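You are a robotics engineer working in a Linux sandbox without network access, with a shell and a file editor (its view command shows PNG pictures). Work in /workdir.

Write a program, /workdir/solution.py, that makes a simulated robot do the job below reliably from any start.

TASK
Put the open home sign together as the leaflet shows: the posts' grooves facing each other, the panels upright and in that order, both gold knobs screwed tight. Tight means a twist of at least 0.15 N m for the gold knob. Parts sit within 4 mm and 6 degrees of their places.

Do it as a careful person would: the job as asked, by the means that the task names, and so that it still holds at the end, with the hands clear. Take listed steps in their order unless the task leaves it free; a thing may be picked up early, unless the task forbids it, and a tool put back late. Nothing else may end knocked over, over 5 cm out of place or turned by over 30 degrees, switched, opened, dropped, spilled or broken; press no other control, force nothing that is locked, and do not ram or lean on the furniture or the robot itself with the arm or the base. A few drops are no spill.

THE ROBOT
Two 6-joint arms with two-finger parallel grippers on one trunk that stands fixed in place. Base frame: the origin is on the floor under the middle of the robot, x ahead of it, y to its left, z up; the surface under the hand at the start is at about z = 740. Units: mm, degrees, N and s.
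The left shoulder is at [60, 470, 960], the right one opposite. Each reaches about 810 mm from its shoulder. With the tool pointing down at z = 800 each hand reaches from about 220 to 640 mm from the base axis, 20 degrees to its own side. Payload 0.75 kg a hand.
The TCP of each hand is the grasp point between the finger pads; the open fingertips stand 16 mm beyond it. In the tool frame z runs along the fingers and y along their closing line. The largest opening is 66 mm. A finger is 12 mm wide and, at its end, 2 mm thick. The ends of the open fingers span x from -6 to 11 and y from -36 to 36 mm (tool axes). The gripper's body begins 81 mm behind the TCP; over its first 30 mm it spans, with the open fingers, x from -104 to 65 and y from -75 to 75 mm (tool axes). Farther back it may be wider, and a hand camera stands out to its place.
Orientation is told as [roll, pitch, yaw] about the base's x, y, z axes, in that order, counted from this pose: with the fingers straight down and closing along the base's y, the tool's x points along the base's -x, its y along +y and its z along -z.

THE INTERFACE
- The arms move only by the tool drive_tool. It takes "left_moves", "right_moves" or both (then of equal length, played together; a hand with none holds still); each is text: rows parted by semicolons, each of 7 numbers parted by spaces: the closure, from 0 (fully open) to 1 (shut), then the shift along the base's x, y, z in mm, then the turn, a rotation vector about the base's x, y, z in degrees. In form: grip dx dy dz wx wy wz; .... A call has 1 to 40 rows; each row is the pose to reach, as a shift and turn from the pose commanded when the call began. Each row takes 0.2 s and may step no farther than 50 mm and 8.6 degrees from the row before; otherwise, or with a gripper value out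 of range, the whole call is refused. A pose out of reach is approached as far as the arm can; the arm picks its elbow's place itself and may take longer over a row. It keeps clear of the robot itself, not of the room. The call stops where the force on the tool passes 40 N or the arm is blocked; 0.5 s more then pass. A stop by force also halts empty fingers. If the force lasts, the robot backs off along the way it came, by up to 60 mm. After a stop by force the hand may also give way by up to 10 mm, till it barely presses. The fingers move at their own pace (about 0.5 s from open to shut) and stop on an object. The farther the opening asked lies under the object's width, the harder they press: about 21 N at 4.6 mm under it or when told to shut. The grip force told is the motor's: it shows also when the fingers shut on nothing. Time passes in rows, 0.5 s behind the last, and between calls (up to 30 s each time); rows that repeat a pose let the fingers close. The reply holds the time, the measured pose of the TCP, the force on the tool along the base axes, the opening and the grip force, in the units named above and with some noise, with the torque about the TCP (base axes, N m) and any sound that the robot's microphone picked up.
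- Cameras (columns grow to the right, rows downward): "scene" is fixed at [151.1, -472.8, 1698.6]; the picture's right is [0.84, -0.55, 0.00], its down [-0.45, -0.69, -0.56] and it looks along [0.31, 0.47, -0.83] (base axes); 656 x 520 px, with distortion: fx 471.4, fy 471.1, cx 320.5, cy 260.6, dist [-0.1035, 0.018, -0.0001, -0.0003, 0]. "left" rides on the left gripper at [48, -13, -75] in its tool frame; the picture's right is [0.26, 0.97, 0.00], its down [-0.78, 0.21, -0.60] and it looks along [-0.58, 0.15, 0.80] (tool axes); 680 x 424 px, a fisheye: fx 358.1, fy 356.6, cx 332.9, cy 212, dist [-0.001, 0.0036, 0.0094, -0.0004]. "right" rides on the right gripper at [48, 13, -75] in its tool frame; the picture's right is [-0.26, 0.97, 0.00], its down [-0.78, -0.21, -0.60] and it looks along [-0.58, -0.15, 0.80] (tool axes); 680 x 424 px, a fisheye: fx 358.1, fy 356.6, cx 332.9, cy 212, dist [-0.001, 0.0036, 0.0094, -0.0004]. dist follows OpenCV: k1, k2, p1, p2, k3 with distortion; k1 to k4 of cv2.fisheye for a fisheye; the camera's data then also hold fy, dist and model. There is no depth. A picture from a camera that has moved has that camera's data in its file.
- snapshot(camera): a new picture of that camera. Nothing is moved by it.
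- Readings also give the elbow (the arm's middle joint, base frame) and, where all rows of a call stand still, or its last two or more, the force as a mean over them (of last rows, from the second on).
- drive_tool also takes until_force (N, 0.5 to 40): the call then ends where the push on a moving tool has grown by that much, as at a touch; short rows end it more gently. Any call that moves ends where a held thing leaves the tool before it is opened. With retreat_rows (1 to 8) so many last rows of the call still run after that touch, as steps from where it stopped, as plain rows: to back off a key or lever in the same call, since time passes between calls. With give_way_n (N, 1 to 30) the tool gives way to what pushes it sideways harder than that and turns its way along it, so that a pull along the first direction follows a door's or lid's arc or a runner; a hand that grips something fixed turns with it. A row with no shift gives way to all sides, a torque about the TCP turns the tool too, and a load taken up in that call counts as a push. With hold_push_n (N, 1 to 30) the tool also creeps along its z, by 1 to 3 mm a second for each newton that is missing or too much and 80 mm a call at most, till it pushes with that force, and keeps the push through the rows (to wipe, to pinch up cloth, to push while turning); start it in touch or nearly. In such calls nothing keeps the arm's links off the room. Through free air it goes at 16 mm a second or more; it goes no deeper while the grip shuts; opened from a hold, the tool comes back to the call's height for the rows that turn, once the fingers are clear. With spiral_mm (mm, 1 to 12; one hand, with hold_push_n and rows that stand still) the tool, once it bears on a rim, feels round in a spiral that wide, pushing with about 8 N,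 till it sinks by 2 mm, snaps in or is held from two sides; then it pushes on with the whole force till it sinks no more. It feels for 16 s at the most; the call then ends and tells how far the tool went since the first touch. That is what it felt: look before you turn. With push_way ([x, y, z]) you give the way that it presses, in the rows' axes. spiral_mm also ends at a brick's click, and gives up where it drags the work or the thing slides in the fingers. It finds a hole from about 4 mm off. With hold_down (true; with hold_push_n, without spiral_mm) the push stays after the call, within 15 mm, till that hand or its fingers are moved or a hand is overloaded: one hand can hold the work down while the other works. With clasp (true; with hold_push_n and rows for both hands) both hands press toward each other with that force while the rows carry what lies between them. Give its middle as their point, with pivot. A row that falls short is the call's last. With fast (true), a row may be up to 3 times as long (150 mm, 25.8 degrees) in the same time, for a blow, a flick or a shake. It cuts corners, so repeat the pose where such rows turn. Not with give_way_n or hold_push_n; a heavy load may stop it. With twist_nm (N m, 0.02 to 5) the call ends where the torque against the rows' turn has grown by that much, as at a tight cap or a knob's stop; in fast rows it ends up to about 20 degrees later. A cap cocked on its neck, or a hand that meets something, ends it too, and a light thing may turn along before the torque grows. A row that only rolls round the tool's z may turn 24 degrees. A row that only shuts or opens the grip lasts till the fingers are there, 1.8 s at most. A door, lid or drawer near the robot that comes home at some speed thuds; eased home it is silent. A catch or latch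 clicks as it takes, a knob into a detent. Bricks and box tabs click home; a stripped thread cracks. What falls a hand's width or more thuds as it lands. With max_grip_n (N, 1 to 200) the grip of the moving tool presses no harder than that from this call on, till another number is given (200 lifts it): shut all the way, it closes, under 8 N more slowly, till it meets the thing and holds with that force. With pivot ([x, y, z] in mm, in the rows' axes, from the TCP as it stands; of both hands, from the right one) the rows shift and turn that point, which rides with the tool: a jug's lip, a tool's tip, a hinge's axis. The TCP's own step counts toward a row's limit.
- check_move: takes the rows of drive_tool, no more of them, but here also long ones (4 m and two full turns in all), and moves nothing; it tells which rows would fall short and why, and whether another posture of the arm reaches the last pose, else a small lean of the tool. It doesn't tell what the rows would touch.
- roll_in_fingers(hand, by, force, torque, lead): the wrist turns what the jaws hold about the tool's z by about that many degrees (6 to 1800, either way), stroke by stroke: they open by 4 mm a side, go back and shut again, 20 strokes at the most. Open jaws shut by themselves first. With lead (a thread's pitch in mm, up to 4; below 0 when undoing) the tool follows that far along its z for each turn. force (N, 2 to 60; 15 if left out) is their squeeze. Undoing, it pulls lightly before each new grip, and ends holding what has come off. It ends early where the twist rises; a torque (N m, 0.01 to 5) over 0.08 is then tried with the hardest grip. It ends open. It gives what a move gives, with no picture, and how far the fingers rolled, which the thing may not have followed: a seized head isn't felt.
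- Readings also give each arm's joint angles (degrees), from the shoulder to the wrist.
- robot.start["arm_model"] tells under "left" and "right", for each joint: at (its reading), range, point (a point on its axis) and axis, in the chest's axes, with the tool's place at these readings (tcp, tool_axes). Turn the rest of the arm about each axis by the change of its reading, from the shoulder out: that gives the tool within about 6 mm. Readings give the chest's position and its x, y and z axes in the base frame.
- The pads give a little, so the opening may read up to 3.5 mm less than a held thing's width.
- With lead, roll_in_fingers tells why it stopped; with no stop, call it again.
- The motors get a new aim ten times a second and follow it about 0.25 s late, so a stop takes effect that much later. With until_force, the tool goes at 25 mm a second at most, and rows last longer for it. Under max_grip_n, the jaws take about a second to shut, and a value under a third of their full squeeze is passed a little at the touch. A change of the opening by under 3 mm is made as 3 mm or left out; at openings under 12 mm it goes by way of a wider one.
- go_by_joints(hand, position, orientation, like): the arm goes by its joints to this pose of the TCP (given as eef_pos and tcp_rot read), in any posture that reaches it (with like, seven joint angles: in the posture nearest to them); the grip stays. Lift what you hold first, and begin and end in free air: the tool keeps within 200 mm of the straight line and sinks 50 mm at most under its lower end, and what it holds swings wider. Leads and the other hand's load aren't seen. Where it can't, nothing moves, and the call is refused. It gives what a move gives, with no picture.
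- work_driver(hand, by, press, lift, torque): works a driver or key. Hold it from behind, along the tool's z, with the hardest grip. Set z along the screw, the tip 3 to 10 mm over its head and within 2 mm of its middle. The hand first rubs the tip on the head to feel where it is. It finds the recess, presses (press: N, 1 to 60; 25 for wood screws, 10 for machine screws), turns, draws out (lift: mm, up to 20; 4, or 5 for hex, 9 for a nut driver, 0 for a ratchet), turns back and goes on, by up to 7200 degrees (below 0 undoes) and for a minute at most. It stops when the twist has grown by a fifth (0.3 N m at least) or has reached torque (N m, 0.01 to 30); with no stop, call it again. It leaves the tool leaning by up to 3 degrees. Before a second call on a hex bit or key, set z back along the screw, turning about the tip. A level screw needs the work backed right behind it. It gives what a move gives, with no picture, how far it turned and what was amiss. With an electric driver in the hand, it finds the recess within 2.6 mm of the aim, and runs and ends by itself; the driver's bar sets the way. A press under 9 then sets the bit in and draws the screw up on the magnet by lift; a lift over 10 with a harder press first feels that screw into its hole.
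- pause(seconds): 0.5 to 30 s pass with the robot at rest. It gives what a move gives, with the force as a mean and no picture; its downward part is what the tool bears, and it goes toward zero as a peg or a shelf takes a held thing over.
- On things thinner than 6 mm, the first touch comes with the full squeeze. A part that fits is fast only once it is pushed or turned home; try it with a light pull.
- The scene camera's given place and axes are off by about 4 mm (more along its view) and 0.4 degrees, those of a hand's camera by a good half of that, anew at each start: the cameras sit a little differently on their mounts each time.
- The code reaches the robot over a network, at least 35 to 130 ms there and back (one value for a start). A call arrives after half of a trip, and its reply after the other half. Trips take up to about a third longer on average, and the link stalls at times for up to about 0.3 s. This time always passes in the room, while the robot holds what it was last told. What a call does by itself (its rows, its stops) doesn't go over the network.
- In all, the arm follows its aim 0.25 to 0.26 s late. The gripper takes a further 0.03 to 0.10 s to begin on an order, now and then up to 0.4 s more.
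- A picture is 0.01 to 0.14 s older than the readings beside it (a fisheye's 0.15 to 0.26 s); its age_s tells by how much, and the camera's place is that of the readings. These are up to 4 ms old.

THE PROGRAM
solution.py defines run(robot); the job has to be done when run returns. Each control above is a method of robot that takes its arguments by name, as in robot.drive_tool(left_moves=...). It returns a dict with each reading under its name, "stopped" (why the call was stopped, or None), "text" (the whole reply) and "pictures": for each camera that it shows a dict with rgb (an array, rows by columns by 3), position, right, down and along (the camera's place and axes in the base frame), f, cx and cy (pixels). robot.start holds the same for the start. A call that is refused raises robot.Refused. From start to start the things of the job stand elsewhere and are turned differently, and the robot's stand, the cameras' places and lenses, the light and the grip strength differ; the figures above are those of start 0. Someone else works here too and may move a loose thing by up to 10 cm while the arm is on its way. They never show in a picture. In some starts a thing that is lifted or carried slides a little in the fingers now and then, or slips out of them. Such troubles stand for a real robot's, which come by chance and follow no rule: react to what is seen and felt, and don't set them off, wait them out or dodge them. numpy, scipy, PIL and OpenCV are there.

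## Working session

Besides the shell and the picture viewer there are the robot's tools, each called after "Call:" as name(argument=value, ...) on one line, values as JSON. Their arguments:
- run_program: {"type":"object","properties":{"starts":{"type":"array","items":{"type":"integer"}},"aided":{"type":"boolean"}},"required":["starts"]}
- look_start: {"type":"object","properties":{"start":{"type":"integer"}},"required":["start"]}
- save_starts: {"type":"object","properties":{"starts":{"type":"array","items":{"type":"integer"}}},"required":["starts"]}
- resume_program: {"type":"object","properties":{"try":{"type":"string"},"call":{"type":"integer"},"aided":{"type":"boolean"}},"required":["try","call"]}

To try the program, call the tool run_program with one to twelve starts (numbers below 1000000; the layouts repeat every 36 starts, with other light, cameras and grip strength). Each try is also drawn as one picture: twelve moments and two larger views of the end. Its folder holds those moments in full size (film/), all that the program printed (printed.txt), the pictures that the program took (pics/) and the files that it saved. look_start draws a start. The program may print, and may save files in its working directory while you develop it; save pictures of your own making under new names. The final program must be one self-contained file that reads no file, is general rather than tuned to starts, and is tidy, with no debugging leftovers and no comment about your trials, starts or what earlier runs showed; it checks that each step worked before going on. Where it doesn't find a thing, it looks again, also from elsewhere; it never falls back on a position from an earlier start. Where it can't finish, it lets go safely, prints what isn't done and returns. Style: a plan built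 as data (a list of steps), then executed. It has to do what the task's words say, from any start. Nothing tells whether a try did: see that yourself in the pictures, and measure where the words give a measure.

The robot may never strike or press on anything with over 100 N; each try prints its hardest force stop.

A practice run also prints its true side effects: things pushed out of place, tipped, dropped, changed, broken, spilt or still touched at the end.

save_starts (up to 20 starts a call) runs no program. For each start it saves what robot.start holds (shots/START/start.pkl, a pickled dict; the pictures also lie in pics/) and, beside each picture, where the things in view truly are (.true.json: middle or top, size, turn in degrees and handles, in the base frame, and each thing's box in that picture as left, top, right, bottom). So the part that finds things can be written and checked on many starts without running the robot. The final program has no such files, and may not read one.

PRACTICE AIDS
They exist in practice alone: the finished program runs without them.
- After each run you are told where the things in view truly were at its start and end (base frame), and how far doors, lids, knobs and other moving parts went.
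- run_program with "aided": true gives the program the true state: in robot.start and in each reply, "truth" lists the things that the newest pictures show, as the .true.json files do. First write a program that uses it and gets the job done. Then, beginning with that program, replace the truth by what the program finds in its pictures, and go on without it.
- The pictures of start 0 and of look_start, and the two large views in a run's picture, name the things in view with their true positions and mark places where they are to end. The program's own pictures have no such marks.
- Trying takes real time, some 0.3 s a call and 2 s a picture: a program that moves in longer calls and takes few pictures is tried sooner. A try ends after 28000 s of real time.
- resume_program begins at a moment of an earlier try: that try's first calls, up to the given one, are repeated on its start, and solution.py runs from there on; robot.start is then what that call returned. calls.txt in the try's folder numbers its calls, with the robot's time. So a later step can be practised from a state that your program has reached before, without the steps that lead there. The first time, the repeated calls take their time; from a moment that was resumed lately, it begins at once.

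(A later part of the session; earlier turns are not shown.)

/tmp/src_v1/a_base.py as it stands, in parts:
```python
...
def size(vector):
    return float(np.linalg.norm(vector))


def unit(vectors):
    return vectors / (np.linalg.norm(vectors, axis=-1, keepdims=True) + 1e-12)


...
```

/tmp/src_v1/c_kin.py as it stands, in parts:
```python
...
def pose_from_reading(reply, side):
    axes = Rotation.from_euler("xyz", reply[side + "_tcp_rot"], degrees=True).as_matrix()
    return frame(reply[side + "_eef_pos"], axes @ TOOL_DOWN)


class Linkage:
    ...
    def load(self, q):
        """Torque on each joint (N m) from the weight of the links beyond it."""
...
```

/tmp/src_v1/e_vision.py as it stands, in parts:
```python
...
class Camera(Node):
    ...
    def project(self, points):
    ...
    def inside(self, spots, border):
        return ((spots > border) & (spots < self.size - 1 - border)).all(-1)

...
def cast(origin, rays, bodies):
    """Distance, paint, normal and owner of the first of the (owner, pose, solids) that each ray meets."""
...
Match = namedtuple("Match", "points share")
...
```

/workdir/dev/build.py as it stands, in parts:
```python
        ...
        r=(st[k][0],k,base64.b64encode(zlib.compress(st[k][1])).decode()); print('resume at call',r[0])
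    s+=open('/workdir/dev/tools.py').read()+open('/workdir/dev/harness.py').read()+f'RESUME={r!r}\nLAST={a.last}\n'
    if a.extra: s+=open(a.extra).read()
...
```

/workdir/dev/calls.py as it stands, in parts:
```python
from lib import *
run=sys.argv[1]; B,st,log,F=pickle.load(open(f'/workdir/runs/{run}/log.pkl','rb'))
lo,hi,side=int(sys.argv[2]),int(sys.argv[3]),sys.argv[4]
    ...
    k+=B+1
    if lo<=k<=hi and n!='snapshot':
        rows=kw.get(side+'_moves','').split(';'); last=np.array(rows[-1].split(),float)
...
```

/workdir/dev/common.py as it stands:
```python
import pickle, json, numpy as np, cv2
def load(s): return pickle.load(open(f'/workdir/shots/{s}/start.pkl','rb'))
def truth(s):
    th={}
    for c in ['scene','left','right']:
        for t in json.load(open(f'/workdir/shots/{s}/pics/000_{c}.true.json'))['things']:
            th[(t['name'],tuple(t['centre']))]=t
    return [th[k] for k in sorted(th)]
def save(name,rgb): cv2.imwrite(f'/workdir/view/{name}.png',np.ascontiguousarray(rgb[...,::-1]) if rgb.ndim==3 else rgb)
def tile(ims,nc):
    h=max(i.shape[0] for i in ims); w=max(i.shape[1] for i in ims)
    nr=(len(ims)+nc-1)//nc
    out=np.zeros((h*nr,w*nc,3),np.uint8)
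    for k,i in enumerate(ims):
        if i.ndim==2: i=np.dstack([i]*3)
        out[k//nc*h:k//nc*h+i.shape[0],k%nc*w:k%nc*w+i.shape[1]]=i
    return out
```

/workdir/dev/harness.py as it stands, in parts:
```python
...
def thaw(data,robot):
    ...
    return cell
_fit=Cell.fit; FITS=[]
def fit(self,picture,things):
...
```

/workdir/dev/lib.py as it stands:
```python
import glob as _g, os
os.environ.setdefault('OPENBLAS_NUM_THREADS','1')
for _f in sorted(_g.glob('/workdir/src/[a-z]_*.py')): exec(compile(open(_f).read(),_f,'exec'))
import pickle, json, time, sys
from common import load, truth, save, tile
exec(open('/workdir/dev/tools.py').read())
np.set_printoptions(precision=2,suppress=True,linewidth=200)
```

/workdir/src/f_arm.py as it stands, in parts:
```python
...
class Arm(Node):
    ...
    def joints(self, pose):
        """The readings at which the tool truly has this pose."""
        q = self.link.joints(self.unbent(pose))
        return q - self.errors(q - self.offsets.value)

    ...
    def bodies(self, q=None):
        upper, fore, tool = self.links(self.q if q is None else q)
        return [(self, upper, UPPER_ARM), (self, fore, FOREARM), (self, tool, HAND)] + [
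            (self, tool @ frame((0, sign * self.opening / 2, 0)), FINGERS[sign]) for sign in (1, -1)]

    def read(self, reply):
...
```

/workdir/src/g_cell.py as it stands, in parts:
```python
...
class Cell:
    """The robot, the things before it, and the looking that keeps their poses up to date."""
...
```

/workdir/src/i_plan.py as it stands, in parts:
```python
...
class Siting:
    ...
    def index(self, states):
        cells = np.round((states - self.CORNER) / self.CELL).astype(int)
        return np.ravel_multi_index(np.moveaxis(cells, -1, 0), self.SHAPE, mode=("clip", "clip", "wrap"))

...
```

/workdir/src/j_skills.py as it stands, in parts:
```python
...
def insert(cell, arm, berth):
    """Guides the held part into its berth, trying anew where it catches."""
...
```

```bash
cd /workdir; cat > dev/n.sh <<'E'
#!/bin/bash
# n.sh run from to [exclude]
sed 's/Match(points=\([0-9]*\), share=\([0-9.]\{1,4\}\)[0-9]*)/\1:\2/g; s/  */ /g' /workdir/runs/$1/notes.txt | awk -F'[][]' -v a=$2 -v b=$3 '$2+0>=a && $2+0<=b && /^\[/' | grep -v -E "${4:-drag|found|astray}" | cut -c1-170
E
chmod +x dev/n.sh; dev/n.sh 019_start0 37 545 "drag|found|astray|view|err|jolted|cpu"; dev/n.sh 019_start0 490 545 xxx; dev/n.sh 019_start0 37 70 found | head -16
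```

```text
[37] foof 4.9,-0.3,-0.1/-0 | rair 3.1,1.7,0.0/0 | firk 4.4,-1.3,0.4/0 | seck 4.5,-1.4,0.5/0 | firp 4.2,-0.2,0.8/1 | secp 5.0,0.4,0.6/1 | whiw 6.5,-1.1,-0.0/-0 | blub 6.7,
[37] STEP 1 set the foot within reach
[37] plan inf 12.64 [('right', -1, 120), ('right', -1, 72), ('right', 1, 120), ('left', 1, 72)]
[44] seated [-1.6 -0.5 -2. ]
[59] towed [489.9 -12.3 -8.1] [404.4 -65.1 10.4] [403.1 -64.2 739.9] 7.95
[59] plan inf 10.84 [('right', -1, 72), ('right', 1, 120), ('left', 1, 72)]
[66] seated [-0.2 -0.1 0.5]
[78] towed [403.1 -64.2 8. ] [431.4 -99.7 24. ] [431.2 -98.7 740. ] 22.58
[78] plan inf 10.06 [('right', 1, 84), ('left', 1, 108)]
[85] seated [2.1 0.4 1.5]
[98] towed [431.2 -98.7 22.6] [389. -66.9 41.4] [390.2 -66. 740. ] 40.56
[98] plan inf 8.90 [('left', 1, 96), ('right', -1, 24)]
[111] seated [1.6 1.6 0.6]
[124] towed [390.2 -66. 40.6] [351.7 -21.6 62.2] [353. -25.7 740. ] 62.12
[124] plan inf 6.62 [('left', 1, 36)]
[131] seated [ 1.1 -0.2 0. ]
[141] towed [353. -25.7 62.1] [364.9 7.8 63.8] [369.3 9.6 740. ] 62.07
[141] sited 2.77 6.60
[141] STEP 2 stand the first post in the foot
[141] move first post 0.80 left arm True tilt 20.00 [ 7.1 0. 126.9] [322.5 -78.7 746.1]
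[149] gripped first post 19.20 0.57
[167] aimed [[ 0.1 -0.1 3.7]]
[173] sunk [[ 0. -0.7 0.5]]
[181] placed first post 1.13 [-0.3 -0.3 1.1 0.1 -0.1 -0.4]
[181] STEP 3 stand the second post in the foot
[181] move second post 0.03 left arm True tilt 0.00 [ -5. 0. 129.] [416. 96.7 746. ]
[194] gripped second post 19.20 0.32
[206] aimed [[0.5 0. 5. ]]
[213] sunk [[-0.1 -0. -1.3]]
[221] placed second post 0.85 [-0.3 -0.1 0.9 0.2 -0.2 0.4]
[221] STEP 4 slide in the white panel
[221] move white panel 0.47 right arm True tilt 20.00 [-14.3 0. 31.3] [369.2 8.8 764. ]
[231] gripped white panel 4.10 0.52
[252] aimed [[ 0.7 -0.4 3.9] [ 0.2 -0.1 4.2]]
[259] sunk [[ 0.2 -0.1 -0.3] [ 0.3 -0.2 -0.7]]
[273] placed white panel 0.71 [ 0. 0.3 0.7 -0.1 0.1 -0.1]
[273] STEP 5 slide in the blue panel
[273] move blue panel 0.55 right arm True tilt 20.00 [-14.3 0. 67.3] [368.9 9.2 796. ]
[287] gripped blue panel 4.10 0.36
[310] aimed [[0.8 0.3 4.1] [1. 0.2 3.6]]
[319] sunk [[ 0.4 -0.6 -2.8] [ 0.1 -0.4 -2.2]]
[331] placed blue panel 0.68 [-0. -0.8 -0.4 -0.3 -0.3 0.3]
[331] STEP 6 slide in the red panel
[331] move red panel 0.27 right arm True tilt 10.00 [ 8.3 0. 34.8] [369.3 8.9 863.9]
[341] gripped red panel 4.10 0.73
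[359] aimed [[ 0.5 -0.2 3.8] [ 0.2 -0.1 3.6]]
[365] sunk [[ 0.2 -0.8 -3.7] [ 0.4 -0.8 -3.3]]
[373] placed red panel 0.17 [-0. 0. -0.1 -0. -0.1 -0. ]
[373] STEP 7 lay the rail on the posts
[373] move rail 0.25 left arm True tilt 10.00 [ 3.7 0. 15.8] [369.3 9.2 900.9]
[382] gripped rail 25.20 0.69
[402] aimed [[ 0.4 0.3 5.2] [-0.2 0.5 4.8]]
[409] sunk [[ 0.6 -0.5 -2.2] [ 0.1 -0.2 -2. ]]
[417] placed rail 0.95 [ 1. -0. 0.8 -0.7 -0.1 0.2]
[417] STEP 8 screw the first knob tight
[417] move second knob 1.16 left arm True tilt 0.00 [ 0. 0. 16.5] [416.2 97.1 912.9]
[426] gripped second knob 22.30 0.18
[448] aimed [[0.2 0. 4.7]]
[452] sunk [[ 0.1 -0.4 1.5]]
[461] stroke 24.00 [0.3 0.9 0.2]
[471] stroke 24.00 [-0.3 -0.2 -0.1]
[479] stroke 22.30 [-0.7 -0.2 1.2]
[488] stroke 24.00 [ 0.3 0. -0.1]
[496] stroke 22.30 [-0.2 -0.2 1.1]
[504] stroke 24.00 [-0.4 0.1 0.1]
[512] stroke 22.30 [-0.8 0.1 0.2]
[534] twists [0.6 1.1 2.7 3.4 3.7 3.1 3. 2.7 2.8 3.1 2.7 2.4 2.9 2.4 2.4 2.3 2.1 2.5 2.1 1.4]
[542] stroke 24.00 [0.3 0. 2.7]
[496] stroke 22.30 [-0.2 -0.2 1.1]
[504] stroke 24.00 [-0.4 0.1 0.1]
[512] stroke 22.30 [-0.8 0.1 0.2]
[534] twists [0.6 1.1 2.7 3.4 3.7 3.1 3. 2.7 2.8 3.1 2.7 2.4 2.9 2.4 2.4 2.3 2.1 2.5 2.1 1.4]
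[542] stroke 24.00 [0.3 0. 2.7]
[37] foof 4.9,-0.3,-0.1/-0 | rair 3.1,1.7,0.0/0 | firk 4.4,-1.3,0.4/0 | seck 4.5,-1.4,0.5/0 | firp 4.2,-0.2,0.8/1 | secp 5.0,0.4,0.6/1 | whiw 6.5,-1.1,-0.0/-0 | blub 6.7,
[37] cpu 19 t 102
[37] STEP 1 set the foot within reach
[37] plan inf 12.64 [('right', -1, 120), ('right', -1, 72), ('right', 1, 120), ('left', 1, 72)]
[40] jolted block 23:0.0 23:1.0 [ 0.5 1.3 -0. 0. -0. -0.2]
[44] seated [-1.6 -0.5 -2. ]
[45] drag 1.47 [ 2.6 -2.6 -1.3] [-4.3 -0. 1.3]
[46] drag 12.94 [ 4.3 -4.4 0.2] [-10.2 2.7 -0.2]
[47] drag 26.64 [ 3.8 -3.9 1.6] [-15.9 4.8 -1.8]
[48] drag 40.13 [ 2.2 -2.2 3.3] [-19.6 5.5 -5.1]
[49] drag 53.92 [-0.5 0.5 3.6] [-21. 3.3 -8.7]
[50] drag 67.39 [-1.4 1.5 3.1] [-20.2 1.1 -9.1]
[51] drag 82.39 [-2.5 2.5 2.9] [-17.3 -0.9 -8.9]
[52] drag 99.09 [-1.8 1.8 2.6] [-15.7 -2.9 -8.6]
[53] drag 114.79 [-1.5 1.5 2.9] [-14. -4.1 -8.9]
[59] towed [489.9 -12.3 -8.1] [404.4 -65.1 10.4] [403.1 -64.2 739.9] 7.95
```

```bash
cd /workdir; dev/n.sh 019_start1 190 230; grep sited runs/019_start1/notes.txt; echo; dev/n.sh 019_start4 240 300; grep sited runs/019_start4/notes.txt;  tail -12 runs/019_start4/notes.txt | grep -v "~\|\^"; echo; dev/n.sh 019_start3 37 645 "drag|found|astray|view|err|jolted|cpu|aimed|sunk|gripped|stroke|seated|towed"; tail -12 runs/019_start3/notes.txt | grep -v "~\|\^"
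```

```text
[202] gripped white panel 3.80 0.22
[205] right err 0.2,-1.0,0.4 zspan 34.1/33 False
[210] left err -0.1,-0.2,0.6 zspan 37.2/36 True
[210] view white panel True 0.96
[213] left err -0.1,-0.0,0.8 zspan 36.5/37 True
[213] view white panel True 0.67
[216] left err -0.2,0.1,1.0 zspan 36.8/37 True
[216] view white panel True 0.55
[219] left err -0.2,0.0,0.2 zspan 36.9/37 True
[219] view white panel True 0.47
[222] aimed [[-0. 0.6 4. ] [ 0. 0.6 4.2]]
[229] jolted white panel 30:0.16 37:1.0 [-3.1 0.1 2.5 -0. -8.5 0.4]
[229] left err 0.2,-0.2,1.3 zspan 61.3/64 True
[229] sunk [[ 4.5 4. -17.3] [ 2.7 1.8 14.1]]
[106] sited 3.44 6.40

[242] left err 1.9,-1.4,0.1 zspan 68.6/68 True
[242] view blue panel True 0.68
[245] left err 1.5,-1.3,0.7 zspan 68.3/69 False
[245] view blue panel False 0.45
[251] aimed [[-0.2 0.2 3.9] [ 0.7 0.2 3.8]]
[257] left err 0.8,-3.5,-2.5 zspan 69.2/98 False
[260] left err 1.2,-1.1,1.0 zspan 98.5/99 True
[260] sunk [[ 0.2 7.8 18. ] [ -0.5 10.6 -15.2]]
[265] jolted block 38:0.57 36:0.83 [-0. 6. 0. -0. 0. -0.4]
[265] left err 2.1,-0.1,-0.3 zspan 69.3/69 True
[265] view blue panel True 1.12
[268] jolted block 69:0.37 76:1.0 [-0.2 -5.9 0. -0. -0. 0.7]
[268] left err 1.5,-0.3,-0.4 zspan 69.8/69 False
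[268] view blue panel False 0.58
[271] left err 1.3,-1.0,0.4 zspan 69.0/69 False
[271] view blue panel False 0.81
[274] left err 1.0,-0.3,1.2 zspan 68.1/69 False
[274] view blue panel False 0.56
[277] left err 0.7,-0.7,1.6 zspan 68.2/69 True
[277] view blue panel True 0.74
[280] left err 0.8,-0.5,0.5 zspan 68.6/69 True
[280] view blue panel True 0.42
[286] aimed [[-0.6 -0.3 4.2] [-0.4 -0.3 4.4]]
[293] jolted blue panel 65:0.13 77:0.88 [ 9.8 0.6 -0.8 -0.4 10.1 0. ]
[293] left err 1.7,-1.3,0.1 zspan 100.5/101 True
[293] sunk [[ 1.9 8.9 17.3] [ 1.1 12.1 -18.1]]
[81] sited 5.19 7.18
    put_down(cell, move.arm, foot, place)
  File "solution.py", line 1945, in put_down
    insert(cell, arm, berth)
  File "solution.py", line 1903, in insert
    arm.slide(raised(arm.pose, hover - berth.offsets()[:, 2].min()), 6.0)
  File "solution.py", line 921, in slide
    raise Trouble(f"the {self} can't reach that far")
<run_path>.Trouble: the right arm can't reach that far


[37] foof -0.0,1.3,-0.1/1 | rair -1.1,2.6,0.1/-0 | firk -0.1,1.8,0.4/0 | seck 0.3,0.8,0.5/0 | firp -0.2,1.7,0.8/0 | secp -0.6,2.4,0.7/0 | whiw 1.3,1.2,-0.1/-0 | blub 1.4,
[37] STEP 1 set the foot within reach
[37] plan inf 14.06 [('left', 1, 72), ('right', 1, 264), ('right', -1, 132), ('left', -1, 108)]
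[37] move second knob 6.27 left arm False tilt 52.00 [-4.2 3.5 13.8] [400. 360. 740.]
[79] plan inf 12.23 [('left', 1, 72), ('right', 1, 264), ('right', -1, 132), ('left', -1, 108)]
[99] plan inf 10.71 [('right', 1, 264), ('right', -1, 132), ('left', -1, 108)]
[134] plan inf 9.80 [('right', 1, 84), ('right', -1, 144), ('left', -1, 96)]
[154] plan inf 8.39 [('right', -1, 132), ('left', -1, 108)]
[179] plan inf 7.01 [('left', -1, 120)]
[201] plan inf 6.39 [('left', -1, 36)]
[217] plan inf 6.53 [('left', -1, 24)]
[233] plan inf 6.33 [('right', 1, 24)]
[250] sited 2.93 6.35
[250] STEP 2 stand the first post in the foot
[250] move first post 0.00 left arm True tilt 0.00 [ -5. 0. 129.] [370.7 101.9 746. ]
[287] placed first post 1.71 [ 0.3 -0.1 1.5 -0.3 0.9 0.2]
[287] STEP 3 stand the second post in the foot
[287] move second post 1.25 left arm True tilt 30.00 [ 7.8 0. 125.6] [377.1 -98. 746.1]
[328] placed second post 1.14 [0.2 0. 1.1 0.5 0.6 0.6]
[328] STEP 4 slide in the white panel
[328] move white panel 0.48 right arm True tilt 20.00 [-14.3 0. 31.3] [373.7 1.7 764. ]
[381] placed white panel 0.62 [ 0. 0.1 -0.6 -0. 0. -0. ]
[381] STEP 5 slide in the blue panel
[381] move blue panel 0.46 right arm True tilt 10.00 [18.1 0. 65. ] [373.8 2.2 796. ]
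[435] placed blue panel 0.51 [-0. 0.7 0.4 0.4 0.1 0.2]
[435] STEP 6 slide in the red panel
[435] move red panel 0.21 right arm True tilt 10.00 [18.1 0. 33. ] [373.7 2. 864. ]
[486] placed red panel 0.58 [-0. 0.7 0.3 0.3 0.1 -0. ]
[486] STEP 7 lay the rail on the posts
[486] move rail 0.14 left arm True tilt 10.00 [ 6.1 0. 14. ] [374. 2.1 901. ]
[531] placed rail 0.71 [-0.6 0.4 0.7 1. 0.1 0. ]
[531] STEP 8 screw the first knob tight
[531] move second knob 0.00 left arm True tilt 0.00 [ 0. 0. 16.5] [370.5 101.9 912.9]
[633] twists [0.4 1.6 2.3 2.8 3.2 3.3 3.6 3.5 3.7 3.7 4.4 4.3]
[640] placed second knob 0.83 [-0.1 -0.7 0.8 0.3 -0.1 0. ]
[640] STEP 9 screw the second knob tight
[640] move first knob 6.28 left arm False tilt 0.00 [ 0. 0. 16.5] [370. 210. 740.]
    if carry_on(cell, thing, [cell["foot"].pose @ place for place in places], rests(cell, thing)):
  File "solution.py", line 2097, in carry_on
    if not come_close(cell, move.arm, thing, move.grasp):
  File "solution.py", line 1738, in come_close
    cell.go(arm, backed(before @ grasp, 70 if arm.reaches(backed(before @ grasp, 70)) else 45))
  File "solution.py", line 1082, in go
    raise Trouble(f"no clear way for the {arm}")
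<run_path>.Trouble: no clear way for the left arm
```

```bash
cd /workdir; cat > dev/zoom.py <<'E'
from lib import *
import glob
src=open('/workdir/dev/harness.py').read(); exec(src[:src.index('_fit=Cell.fit')])
class NoRobot:
    Refused=Exception; start={}
def state(run,k):
    B,st,log,F=pickle.load(open(f'/workdir/runs/{run}/log.pkl','rb')); return thaw(st[k][1],NoRobot()),B,log
def shots(run):
    B,st,log,F=pickle.load(open(f'/workdir/runs/{run}/log.pkl','rb'))
    fs=sorted(glob.glob(f'/workdir/runs/{run}/pics/*.png')); fs=[f for f in fs if not f.split('/')[-1].startswith('000')]
    sn=[(k+B+1,kw['camera'],o) for k,(n,kw,o) in enumerate(log) if n=='snapshot']
    return sn,fs
E
python - <<'E'
import sys; sys.path.insert(0,'/workdir/dev')
from zoom import *
ims=[];cand=[]
for run in ['019_start0','019_start3','019_start4','019_start1']:
    sn,fs=shots(run); print(len(sn),len(fs),fs[:2])
    cell,_,_=state(run,1)
    for (n,cam,o),f in zip(sn,fs[-len(sn):]):
        if cam=='scene': continue
        arm=cell.arms[cam]; arm.q=arm.link.joints(pose_from_reading(o,cam)); arm.opening=o[cam+'_gripper_width']
        for t in o['truth']:
            if 'grooved' in t['name'] and not any(u['centre'][2]>850 and ('rail' in u['name']) for u in o['truth']):
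                top=np.array(t['centre'])+(0,0,68); e=arm.camera.place; d=size(top-e); sp=arm.camera.project(top)
                if arm.camera.inside(sp,30) and cast(e,unit(top-e)[None],arm.bodies())[0][0]>d: cand.append((d,f,sp,n))
cand.sort(key=lambda c:c[0])
for d,f,sp,n in cand[:12]:
    im=cv2.imread(f)[...,::-1]; im=cv2.getRectSubPix(im,(90,90),tuple(map(float,sp))); ims.append(cv2.resize(im,None,fx=4,fy=4,interpolation=cv2.INTER_CUBIC)); print(int(d),f[14:],n)
save('s',tile(ims,4))
E
```

```text
75 75 ['/workdir/runs/019_start0/pics/005_scene.png', '/workdir/runs/019_start0/pics/009_left.png']Traceback (most recent call last):
  File "<stdin>", line 9, in <module>
  File "/workdir/src/c_kin.py", line 7, in pose_from_reading
    axes = Rotation.from_euler("xyz", reply[side + "_tcp_rot"], degrees=True).as_matrix()
                                      ~~~~~^^^^^^^^^^^^^^^^^^^
KeyError: 'left_tcp_rot'
```

View /workdir/view/s.png

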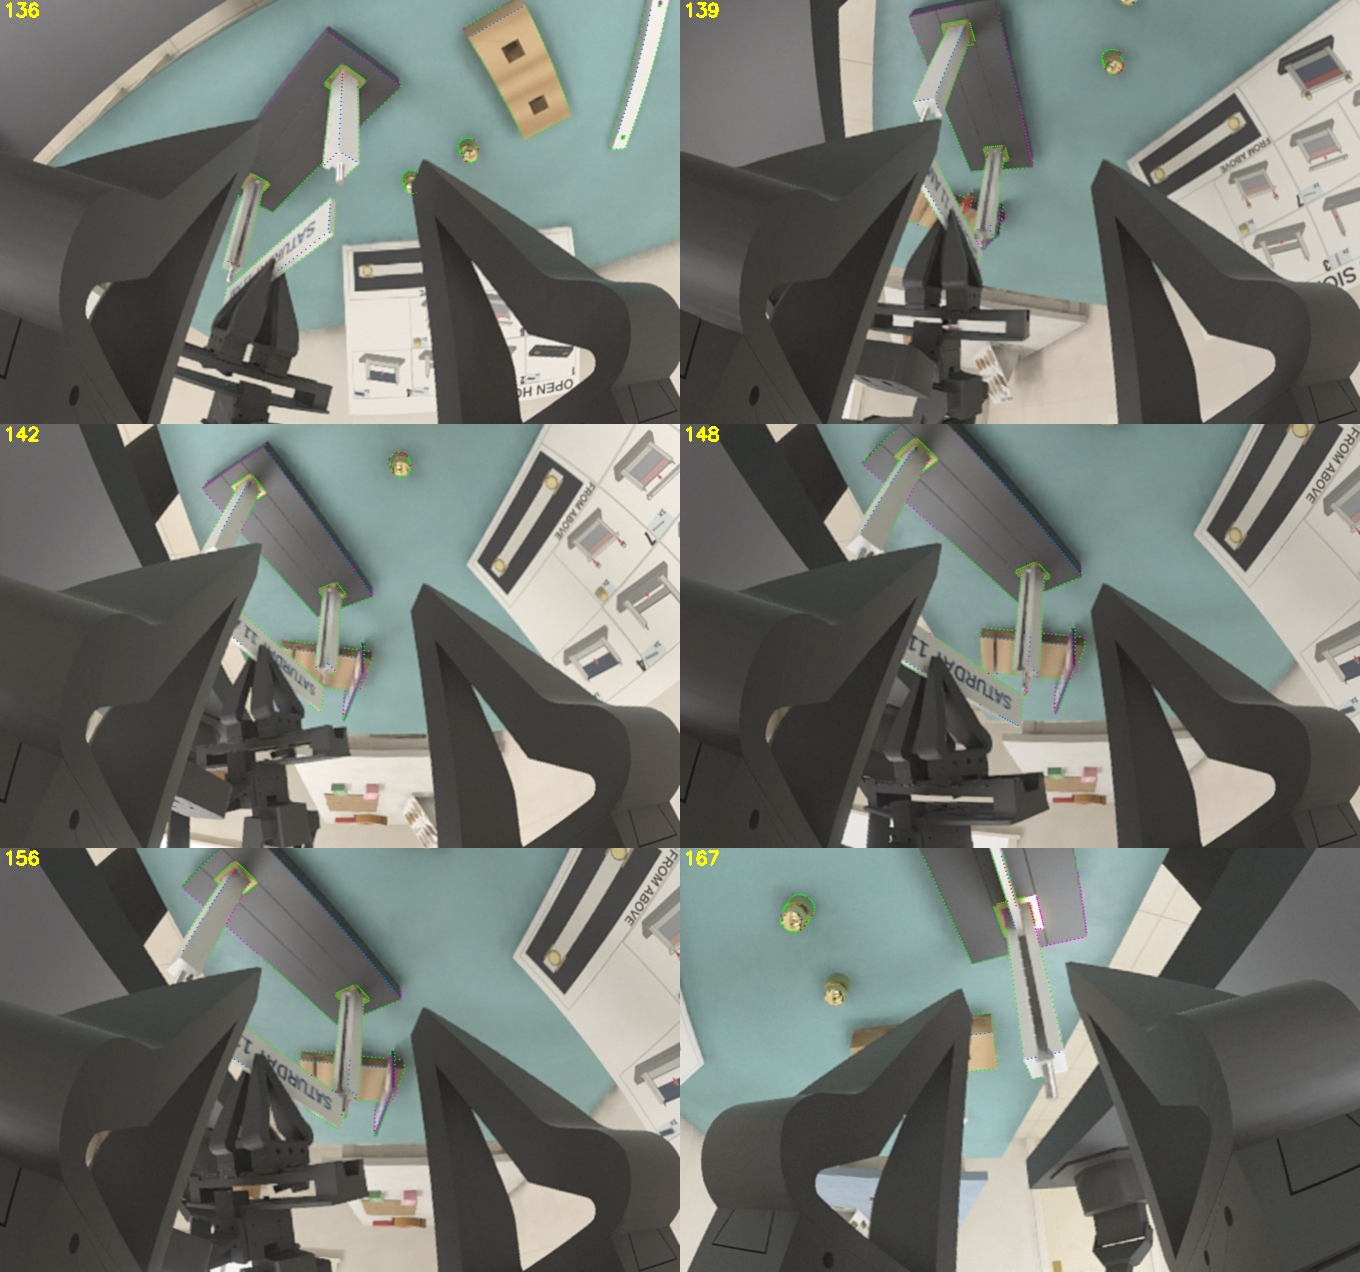

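```bash
cd /workdir; sed -i "s/sn=\[(k+B+1,kw\['camera'\],o) for/sn=[(k+B+1,kw['camera'],{**log[k-1][2],**o}) for/" dev/zoom.py; rm view/s.png; python - <<'E'
import sys; sys.path.insert(0,'/workdir/dev')
from zoom import *
ims=[];cand=[]
for run in ['019_start0','019_start3','019_start4','019_start1']:
    sn,fs=shots(run)
    cell,_,_=state(run,1)
    for (n,cam,o),f in zip(sn,fs[-len(sn):]):
        if cam=='scene': continue
        arm=cell.arms[cam]; arm.q=arm.link.joints(pose_from_reading(o,cam)); arm.opening=o[cam+'_gripper_width']
        for t in o['truth']:
            if 'grooved' in t['name'] and not any(u['centre'][2]>850 and ('rail' in u['name']) for u in o['truth']):
                top=np.array(t['centre'])+(2,0,68); e=arm.camera.place; d=size(top-e); sp=arm.camera.project(top)
                if arm.camera.inside(sp,30) and cast(e,unit(top-e)[None],arm.bodies())[0][0]>d and d>95: cand.append((d,f,sp,n))
cand.sort(key=lambda c:c[0])
for d,f,sp,n in cand[:12]:
    im=cv2.imread(f)[...,::-1]; im=cv2.getRectSubPix(im,(110,110),tuple(map(float,sp))); ims.append(cv2.resize(im,None,fx=3,fy=3,interpolation=cv2.INTER_CUBIC)); print(int(d),f[14:],n,end='; ')
save('s',tile(ims,4))
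E
```

```text
107 019_start4/pics/109_left.png 85; 112 019_start1/pics/145_left.png 117; 116 019_start3/pics/303_left.png 262; 126 019_start1/pics/136_left.png 109; 126 019_start1/pics/182_left.png 149; 126 019_start0/pics/174_left.png 144; 128 019_start0/pics/183_left.png 152; 128 019_start3/pics/336_left.png 293; 128 019_start3/pics/294_left.png 254; 129 019_start0/pics/221_left.png 186; 132 019_start4/pics/152_left.png 123; 137 019_start4/pics/120_left.png 95; 
```

View /workdir/view/s.png

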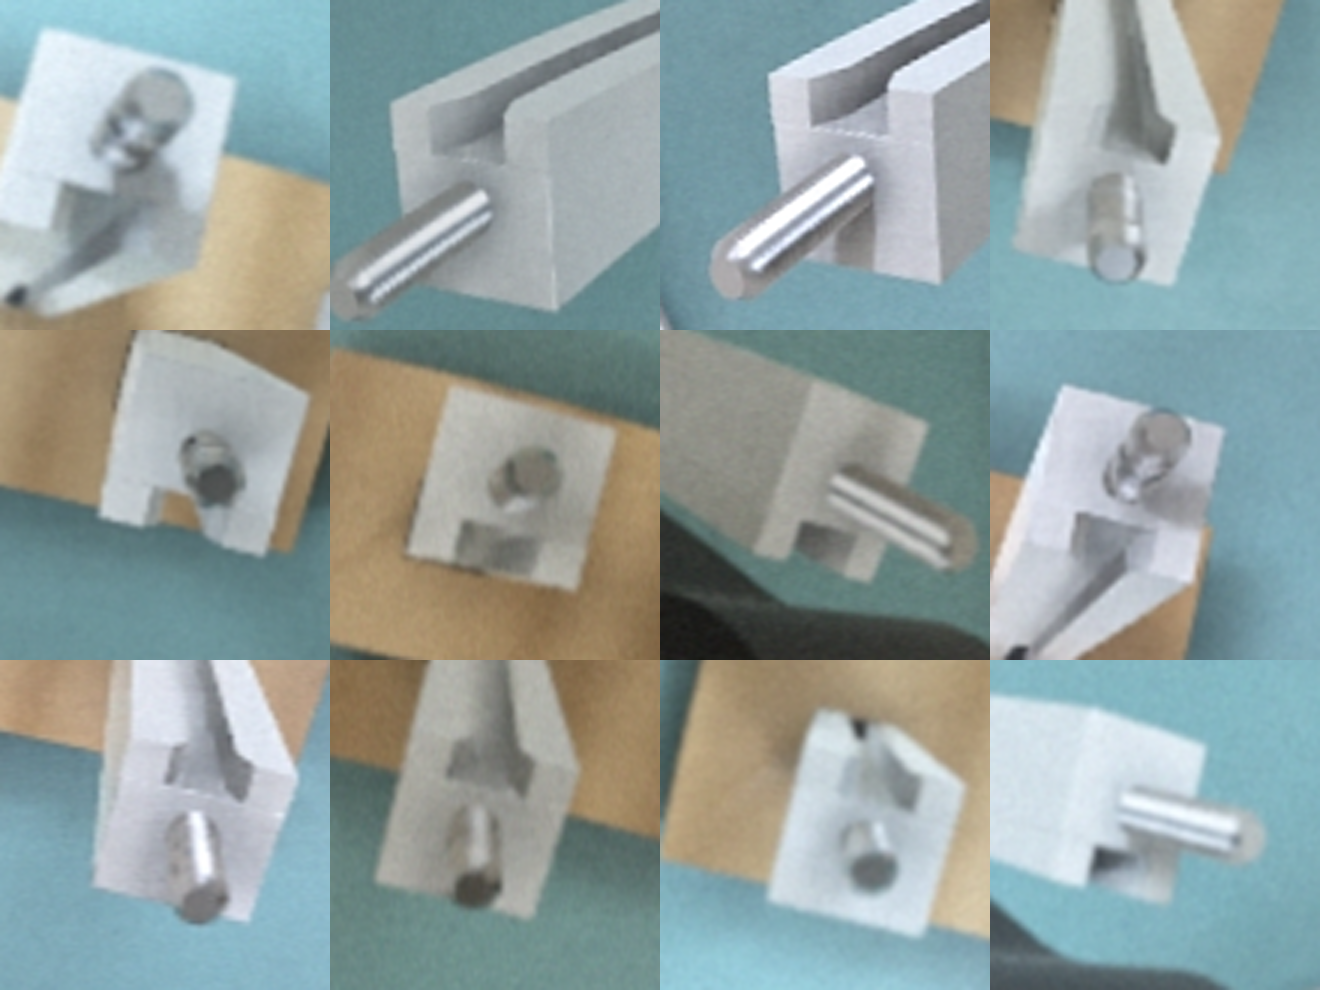

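```bash
cd /workdir; wc -l src/*.py dev/*.py; cat src/a_base.py src/b_shapes.py
```

```text
   110 src/a_base.py
   156 src/b_shapes.py
    73 src/c_kin.py
   136 src/d_belief.py
   292 src/e_vision.py
   182 src/f_arm.py
   250 src/g_cell.py
   147 src/h_find.py
   319 src/i_plan.py
   485 src/j_skills.py
    24 src/z_main.py
    11 dev/build.py
     9 dev/calls.py
    25 dev/col.py
    17 dev/common.py
    18 dev/e10.py
     4 dev/ed.py
    66 dev/exp2.py
    34 dev/explib.py
    21 dev/geo.py
    40 dev/hand.py
    59 dev/harness.py
    17 dev/kin.py
     7 dev/lib.py
    11 dev/show.py
    12 dev/survey.py
     9 dev/survey2.py
    23 dev/t1.py
    23 dev/t2.py
    25 dev/t3.py
    25 dev/t4.py
    16 dev/t5.py
     7 dev/t6.py
    11 dev/t7.py
     9 dev/t8.py
    30 dev/t9.py
    31 dev/tools.py
    16 dev/top.py
     8 dev/tr.py
    12 dev/zoom.py
  2770 total
"""Assembles the open home sign: foot, two posts, three panels, top rail, two knobs.

Units are mm, radians and N. A pose is a 4 x 4 matrix in the base frame. The arms' readings are
off by some degrees, so one filter estimates the parts' poses together with the arms' and the
cameras' errors by fitting models of the parts to the pictures. Every fine move is aimed by it.
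"""
import heapq
import itertools
from collections import namedtuple

import cv2
import numpy as np
from scipy import ndimage
from scipy.spatial import ConvexHull
from scipy.spatial.transform import Rotation

DEG = np.pi / 180
UP = np.array([0.0, 0.0, 1.0])
SIDES = ("left", "right")


class Trouble(Exception):
    """A step did not work out."""


# ---------------------------------------------------------------- poses

def turn(vector):
    return Rotation.from_rotvec(vector).as_matrix()


def turn_vector(matrix):
    return Rotation.from_matrix(matrix).as_rotvec()


def about_y(angle):
    c, s = np.cos(angle), np.sin(angle)
    return np.array([[c, 0.0, s], [0.0, 1.0, 0.0], [-s, 0.0, c]])


def about_z(angle):
    c, s = np.cos(angle), np.sin(angle)
    return np.array([[c, -s, 0.0], [s, c, 0.0], [0.0, 0.0, 1.0]])


def frame(place=(0, 0, 0), axes=None):
    pose = np.eye(4)
    pose[:3, 3] = place
    if axes is not None:
        pose[:3, :3] = axes
    return pose


def flat(x, y, z, yaw=0.0):
    return frame((x, y, z), about_z(yaw))


def inverse(pose):
    return frame(-pose[:3, :3].T @ pose[:3, 3], pose[:3, :3].T)


def carry(pose, points):
    return np.asarray(points, float) @ pose[:3, :3].T + pose[:3, 3]


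def shifted(pose, by):
    return frame(by) @ pose


def raised(pose, height):
    return shifted(pose, UP * height)


def yaw_of(pose):
    return np.arctan2(pose[1, 0], pose[0, 0])


def lean_of(pose):
    return np.arccos(np.clip(pose[2, 2], -1, 1))


def wrap(angle, period=2 * np.pi):
    return (angle + period / 2) % period - period / 2


def gap(start, goal):
    """Shift and turn that lead from one pose to the other, along the base axes."""
    return np.r_[goal[:3, 3] - start[:3, 3], turn_vector(goal[:3, :3] @ start[:3, :3].T)]


def moved(pose, step):
    return frame(pose[:3, 3] + step[:3], turn(step[3:]) @ pose[:3, :3])


def size(vector):
    return float(np.linalg.norm(vector))


def unit(vectors):
    return vectors / (np.linalg.norm(vectors, axis=-1, keepdims=True) + 1e-12)


def adjoint(pose):
    """Maps a small motion in the pose's own axes to a twist about the base's origin."""
    out = np.zeros((6, 6))
    out[:3, :3] = out[3:, 3:] = pose[:3, :3]
    out[:3, 3:] = np.cross(pose[:3, 3], pose[:3, :3].T).T
    return out


# ---------------------------------------------------------------- shapes of the parts

TABLE, WHITE, DARK, WOOD, GOLD, RED, BLUE, BRASS, STEEL, ROBOT, PAPER, ROOM = range(12)

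TABLE_Z = 740.0
FOOT_SIZE = (270.0, 100.0, 24.0)
SOCKET_X = 100.0
SOCKET_FLOOR = 6.0
POST_WIDTH, POST_HEIGHT, STUD_TOP = 20.0, 155.0, 175.0
BLOCK_HOLE_Y, BLOCK_FLOOR = 40.0, 6.0
SLOT_FLOOR = 8.0
BLOCK_SIZE, STAND_SIZE = (70.0, 160.0, 28.0), (120.0, 170.0, 19.0)
PANEL_LENGTH, PANEL_THICKNESS = 189.0, 5.0
PANELS = {"white panel": (WHITE, 32.0, -60.0), "blue panel": (BLUE, 68.0, 60.0),
          "red panel": (RED, 36.0, 0.0)}
RAIL_SIZE = (244.0, 26.0, 12.0)
KNOB_RADIUS, KNOB_HEIGHT = 12.5, 29.0
LEAFLET_WIDTH, LEAFLET_HEIGHT, LEAFLET_LEAN, LEAFLET_DEPTH = 420.0, 265.0, 141.0, 193.0


class Solid:
    """A convex piece of a shape, with its faces and the edges that a picture can show."""

    def __init__(self, points, paint, outlined=True):
        self.points = np.array(points, float)
        self.paint = paint
        hull = ConvexHull(self.points)
        self.planes = np.unique(hull.equations.round(5), axis=0)
        self.middle = (self.points.min(0) + self.points.max(0)) / 2
        self.radius = np.linalg.norm(self.points - self.middle, axis=1).max()
        self.edges = []
        for face, others in enumerate(hull.neighbors if outlined else []):
            for other in others[others > face]:
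                normals = hull.equations[[face, other], :3]
                if normals[0] @ normals[1] < 0.9999:
                    ends = np.intersect1d(hull.simplices[face], hull.simplices[other])
                    self.edges.append(np.vstack([self.points[ends], normals]))
        self.edges = np.reshape(self.edges, (-1, 4, 3))

    def hits(self, origin, rays):
        """Distance along each ray to the solid (inf for a miss) and the normal there."""
        depth, normal = np.full(len(rays), np.inf), np.zeros((len(rays), 3))
        to = self.middle - origin
        near = np.flatnonzero(to @ to - (rays @ to) ** 2 < self.radius ** 2)
        slope = rays[near] @ self.planes[:, :3].T + 1e-12
        reach = -(self.planes[:, :3] @ origin + self.planes[:, 3]) / slope
        entries = np.where(slope < 0, reach, -np.inf)
        entry = entries.max(1)
        hit = (entry > 0) & (entry < np.where(slope > 0, reach, np.inf).min(1))
        depth[near[hit]] = entry[hit]
        normal[near[hit]] = self.planes[entries[hit].argmax(1), :3]
        return depth, normal

    def distance(self, points):
        """A lower bound of the points' distance from the solid, below 0 inside it."""
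        return (points @ self.planes[:, :3].T + self.planes[:, 3]).max(-1)


def box(xs, ys, zs, paint, outlined=True):
    return Solid(list(itertools.product(xs, ys, zs)), paint, outlined)


def slab(length, width, height, paint):
    return box((-length / 2, length / 2), (-width / 2, width / 2), (0, height), paint)


def lathe(profile, paint, x=0.0, sides=20, outlined=True):
    """A round solid from (radius, height) pairs."""
    angles = np.arange(sides) * 2 * np.pi / sides
    return Solid([(x + r * np.cos(a), r * np.sin(a), z) for r, z in profile for a in angles],
                 paint, outlined)


def foot_shape():
    top = FOOT_SIZE[2]
    solids = [slab(*FOOT_SIZE, DARK)]
    for x in (-SOCKET_X, SOCKET_X):
        solids.append(box((x - 16.4, x + 16.4), (-16.4, 16.4), (top - 1, top + 0.05), GOLD))
        solids.append(box((x - 11, x + 11), (-11, 11), (top - 1, top + 0.1), DARK, False))
    return solids


def post_shape():
    return [slab(POST_WIDTH, POST_WIDTH, POST_HEIGHT, WHITE),
            box((9, 10.05), (-3.5, 3.5), (0, POST_HEIGHT + 0.05), STEEL, False),
            lathe([(3, POST_HEIGHT), (3, STUD_TOP)], STEEL, sides=10, outlined=False)]


def rail_shape():
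    top = RAIL_SIZE[2]
    holes = [lathe([(3.6, top - 1), (3.6, top + 0.05)], STEEL, x, 12) for x in (-SOCKET_X, SOCKET_X)]
    return [slab(*RAIL_SIZE, WHITE)] + holes


def knob_shape():
    ball = [(11.5 * np.cos(a), KNOB_HEIGHT - 11.5 + 11.5 * np.sin(a)) for a in np.arange(-30, 90, 19) * DEG]
    return [lathe([(KNOB_RADIUS, 0), (KNOB_RADIUS, 13)], BRASS), lathe(ball, BRASS)]


def leaflet_shape():
    profile = [(0, 0), (LEAFLET_LEAN, LEAFLET_HEIGHT), (LEAFLET_DEPTH, 0)]
    return [Solid([(x * LEAFLET_WIDTH / 2, y, z) for x in (-1, 1) for y, z in profile], PAPER, False)]


def hull_of(solids):
    """The box around some solids."""
    points = np.vstack([solid.points for solid in solids])
    return box(*zip(points.min(0), points.max(0)), ROBOT, False)


def skin(solids, spacing):
    """Points all over the solids' surfaces."""
    points = []
    for solid in solids:
        for corners in solid.points[ConvexHull(solid.points).simplices]:
            count = int(np.linalg.norm(corners - np.roll(corners, 1, 0), axis=1).max() / spacing * 2) + 1
            shares = np.array([(i, j, count - i - j) for i in range(count + 1) for j in range(count + 1 - i)])
            points.append(shares @ corners / count)
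    points = np.vstack([solid.points for solid in solids] + points)
    return points[np.unique(np.round(points / spacing), axis=0, return_index=True)[1]]


SHAPES = {
    "foot": foot_shape(),
    "post": post_shape(),
    "rail": rail_shape(),
    "knob": knob_shape(),
    "block": [slab(*BLOCK_SIZE, WOOD)],
    "stand": [slab(*STAND_SIZE, WOOD)],
    "leaflet": leaflet_shape(),
    **{name: [slab(PANEL_LENGTH, PANEL_THICKNESS, height, paint)]
       for name, (paint, height, _) in PANELS.items()},
}
HULLS = {kind: solids[0] if kind == "leaflet" else hull_of(solids) for kind, solids in SHAPES.items()}
SKINS = {kind: skin([hull], 10) for kind, hull in HULLS.items() if kind != "leaflet"}

FULL_OPENING = 66.0
PAD = np.array([5.0, 0.0, 7.0])
FINGER = [
    [(12, 0, 14), (12, 1.8, 14), (2, 0, 13), (2, 1.8, 13), (23, 5.5, -41), (23, 23, -37),
     (-26, 5.5, -45), (-26, 23, -45), (19, 17, -16), (-15, 17, -20)],
    [(x, y, z) for x, z in [(22, -40), (28, -44), (30, -51), (28, -58), (22, -62), (21, -85),
                            (-22, -85), (-30, -52), (-25, -42)] for y in (6.5, 26.5)],
]
FINGERS = {sign: [Solid(np.multiply(part, (1, sign, 1)), ROBOT, False) for part in FINGER] for sign in (1, -1)}
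FINGER_SKINS = {sign: skin(solids, 12) for sign, solids in FINGERS.items()}
HAND = [box((-24, 24), (-77, 77), (-104, -78), ROBOT, False),
        box((-42, 30), (-34, 34), (-235, -100), ROBOT, False),
        box((-108, -40), (-28, 28), (-142, -98), ROBOT, False),
        box((24, 65), (-26, 26), (-100, -72), ROBOT, False)]
UPPER_ARM = [box((-85, 45), (-50, 50), (-40, 345), ROBOT, False)]
FOREARM = [box((-32, 32), (-45, 45), (-30, 330), ROBOT, False)]
DECK = box((-300, 180), (-610, 610), (780, 835), ROBOT, False)
ARM_SKINS = skin(UPPER_ARM, 45), skin(FOREARM, 20), skin(HAND, 15)
```

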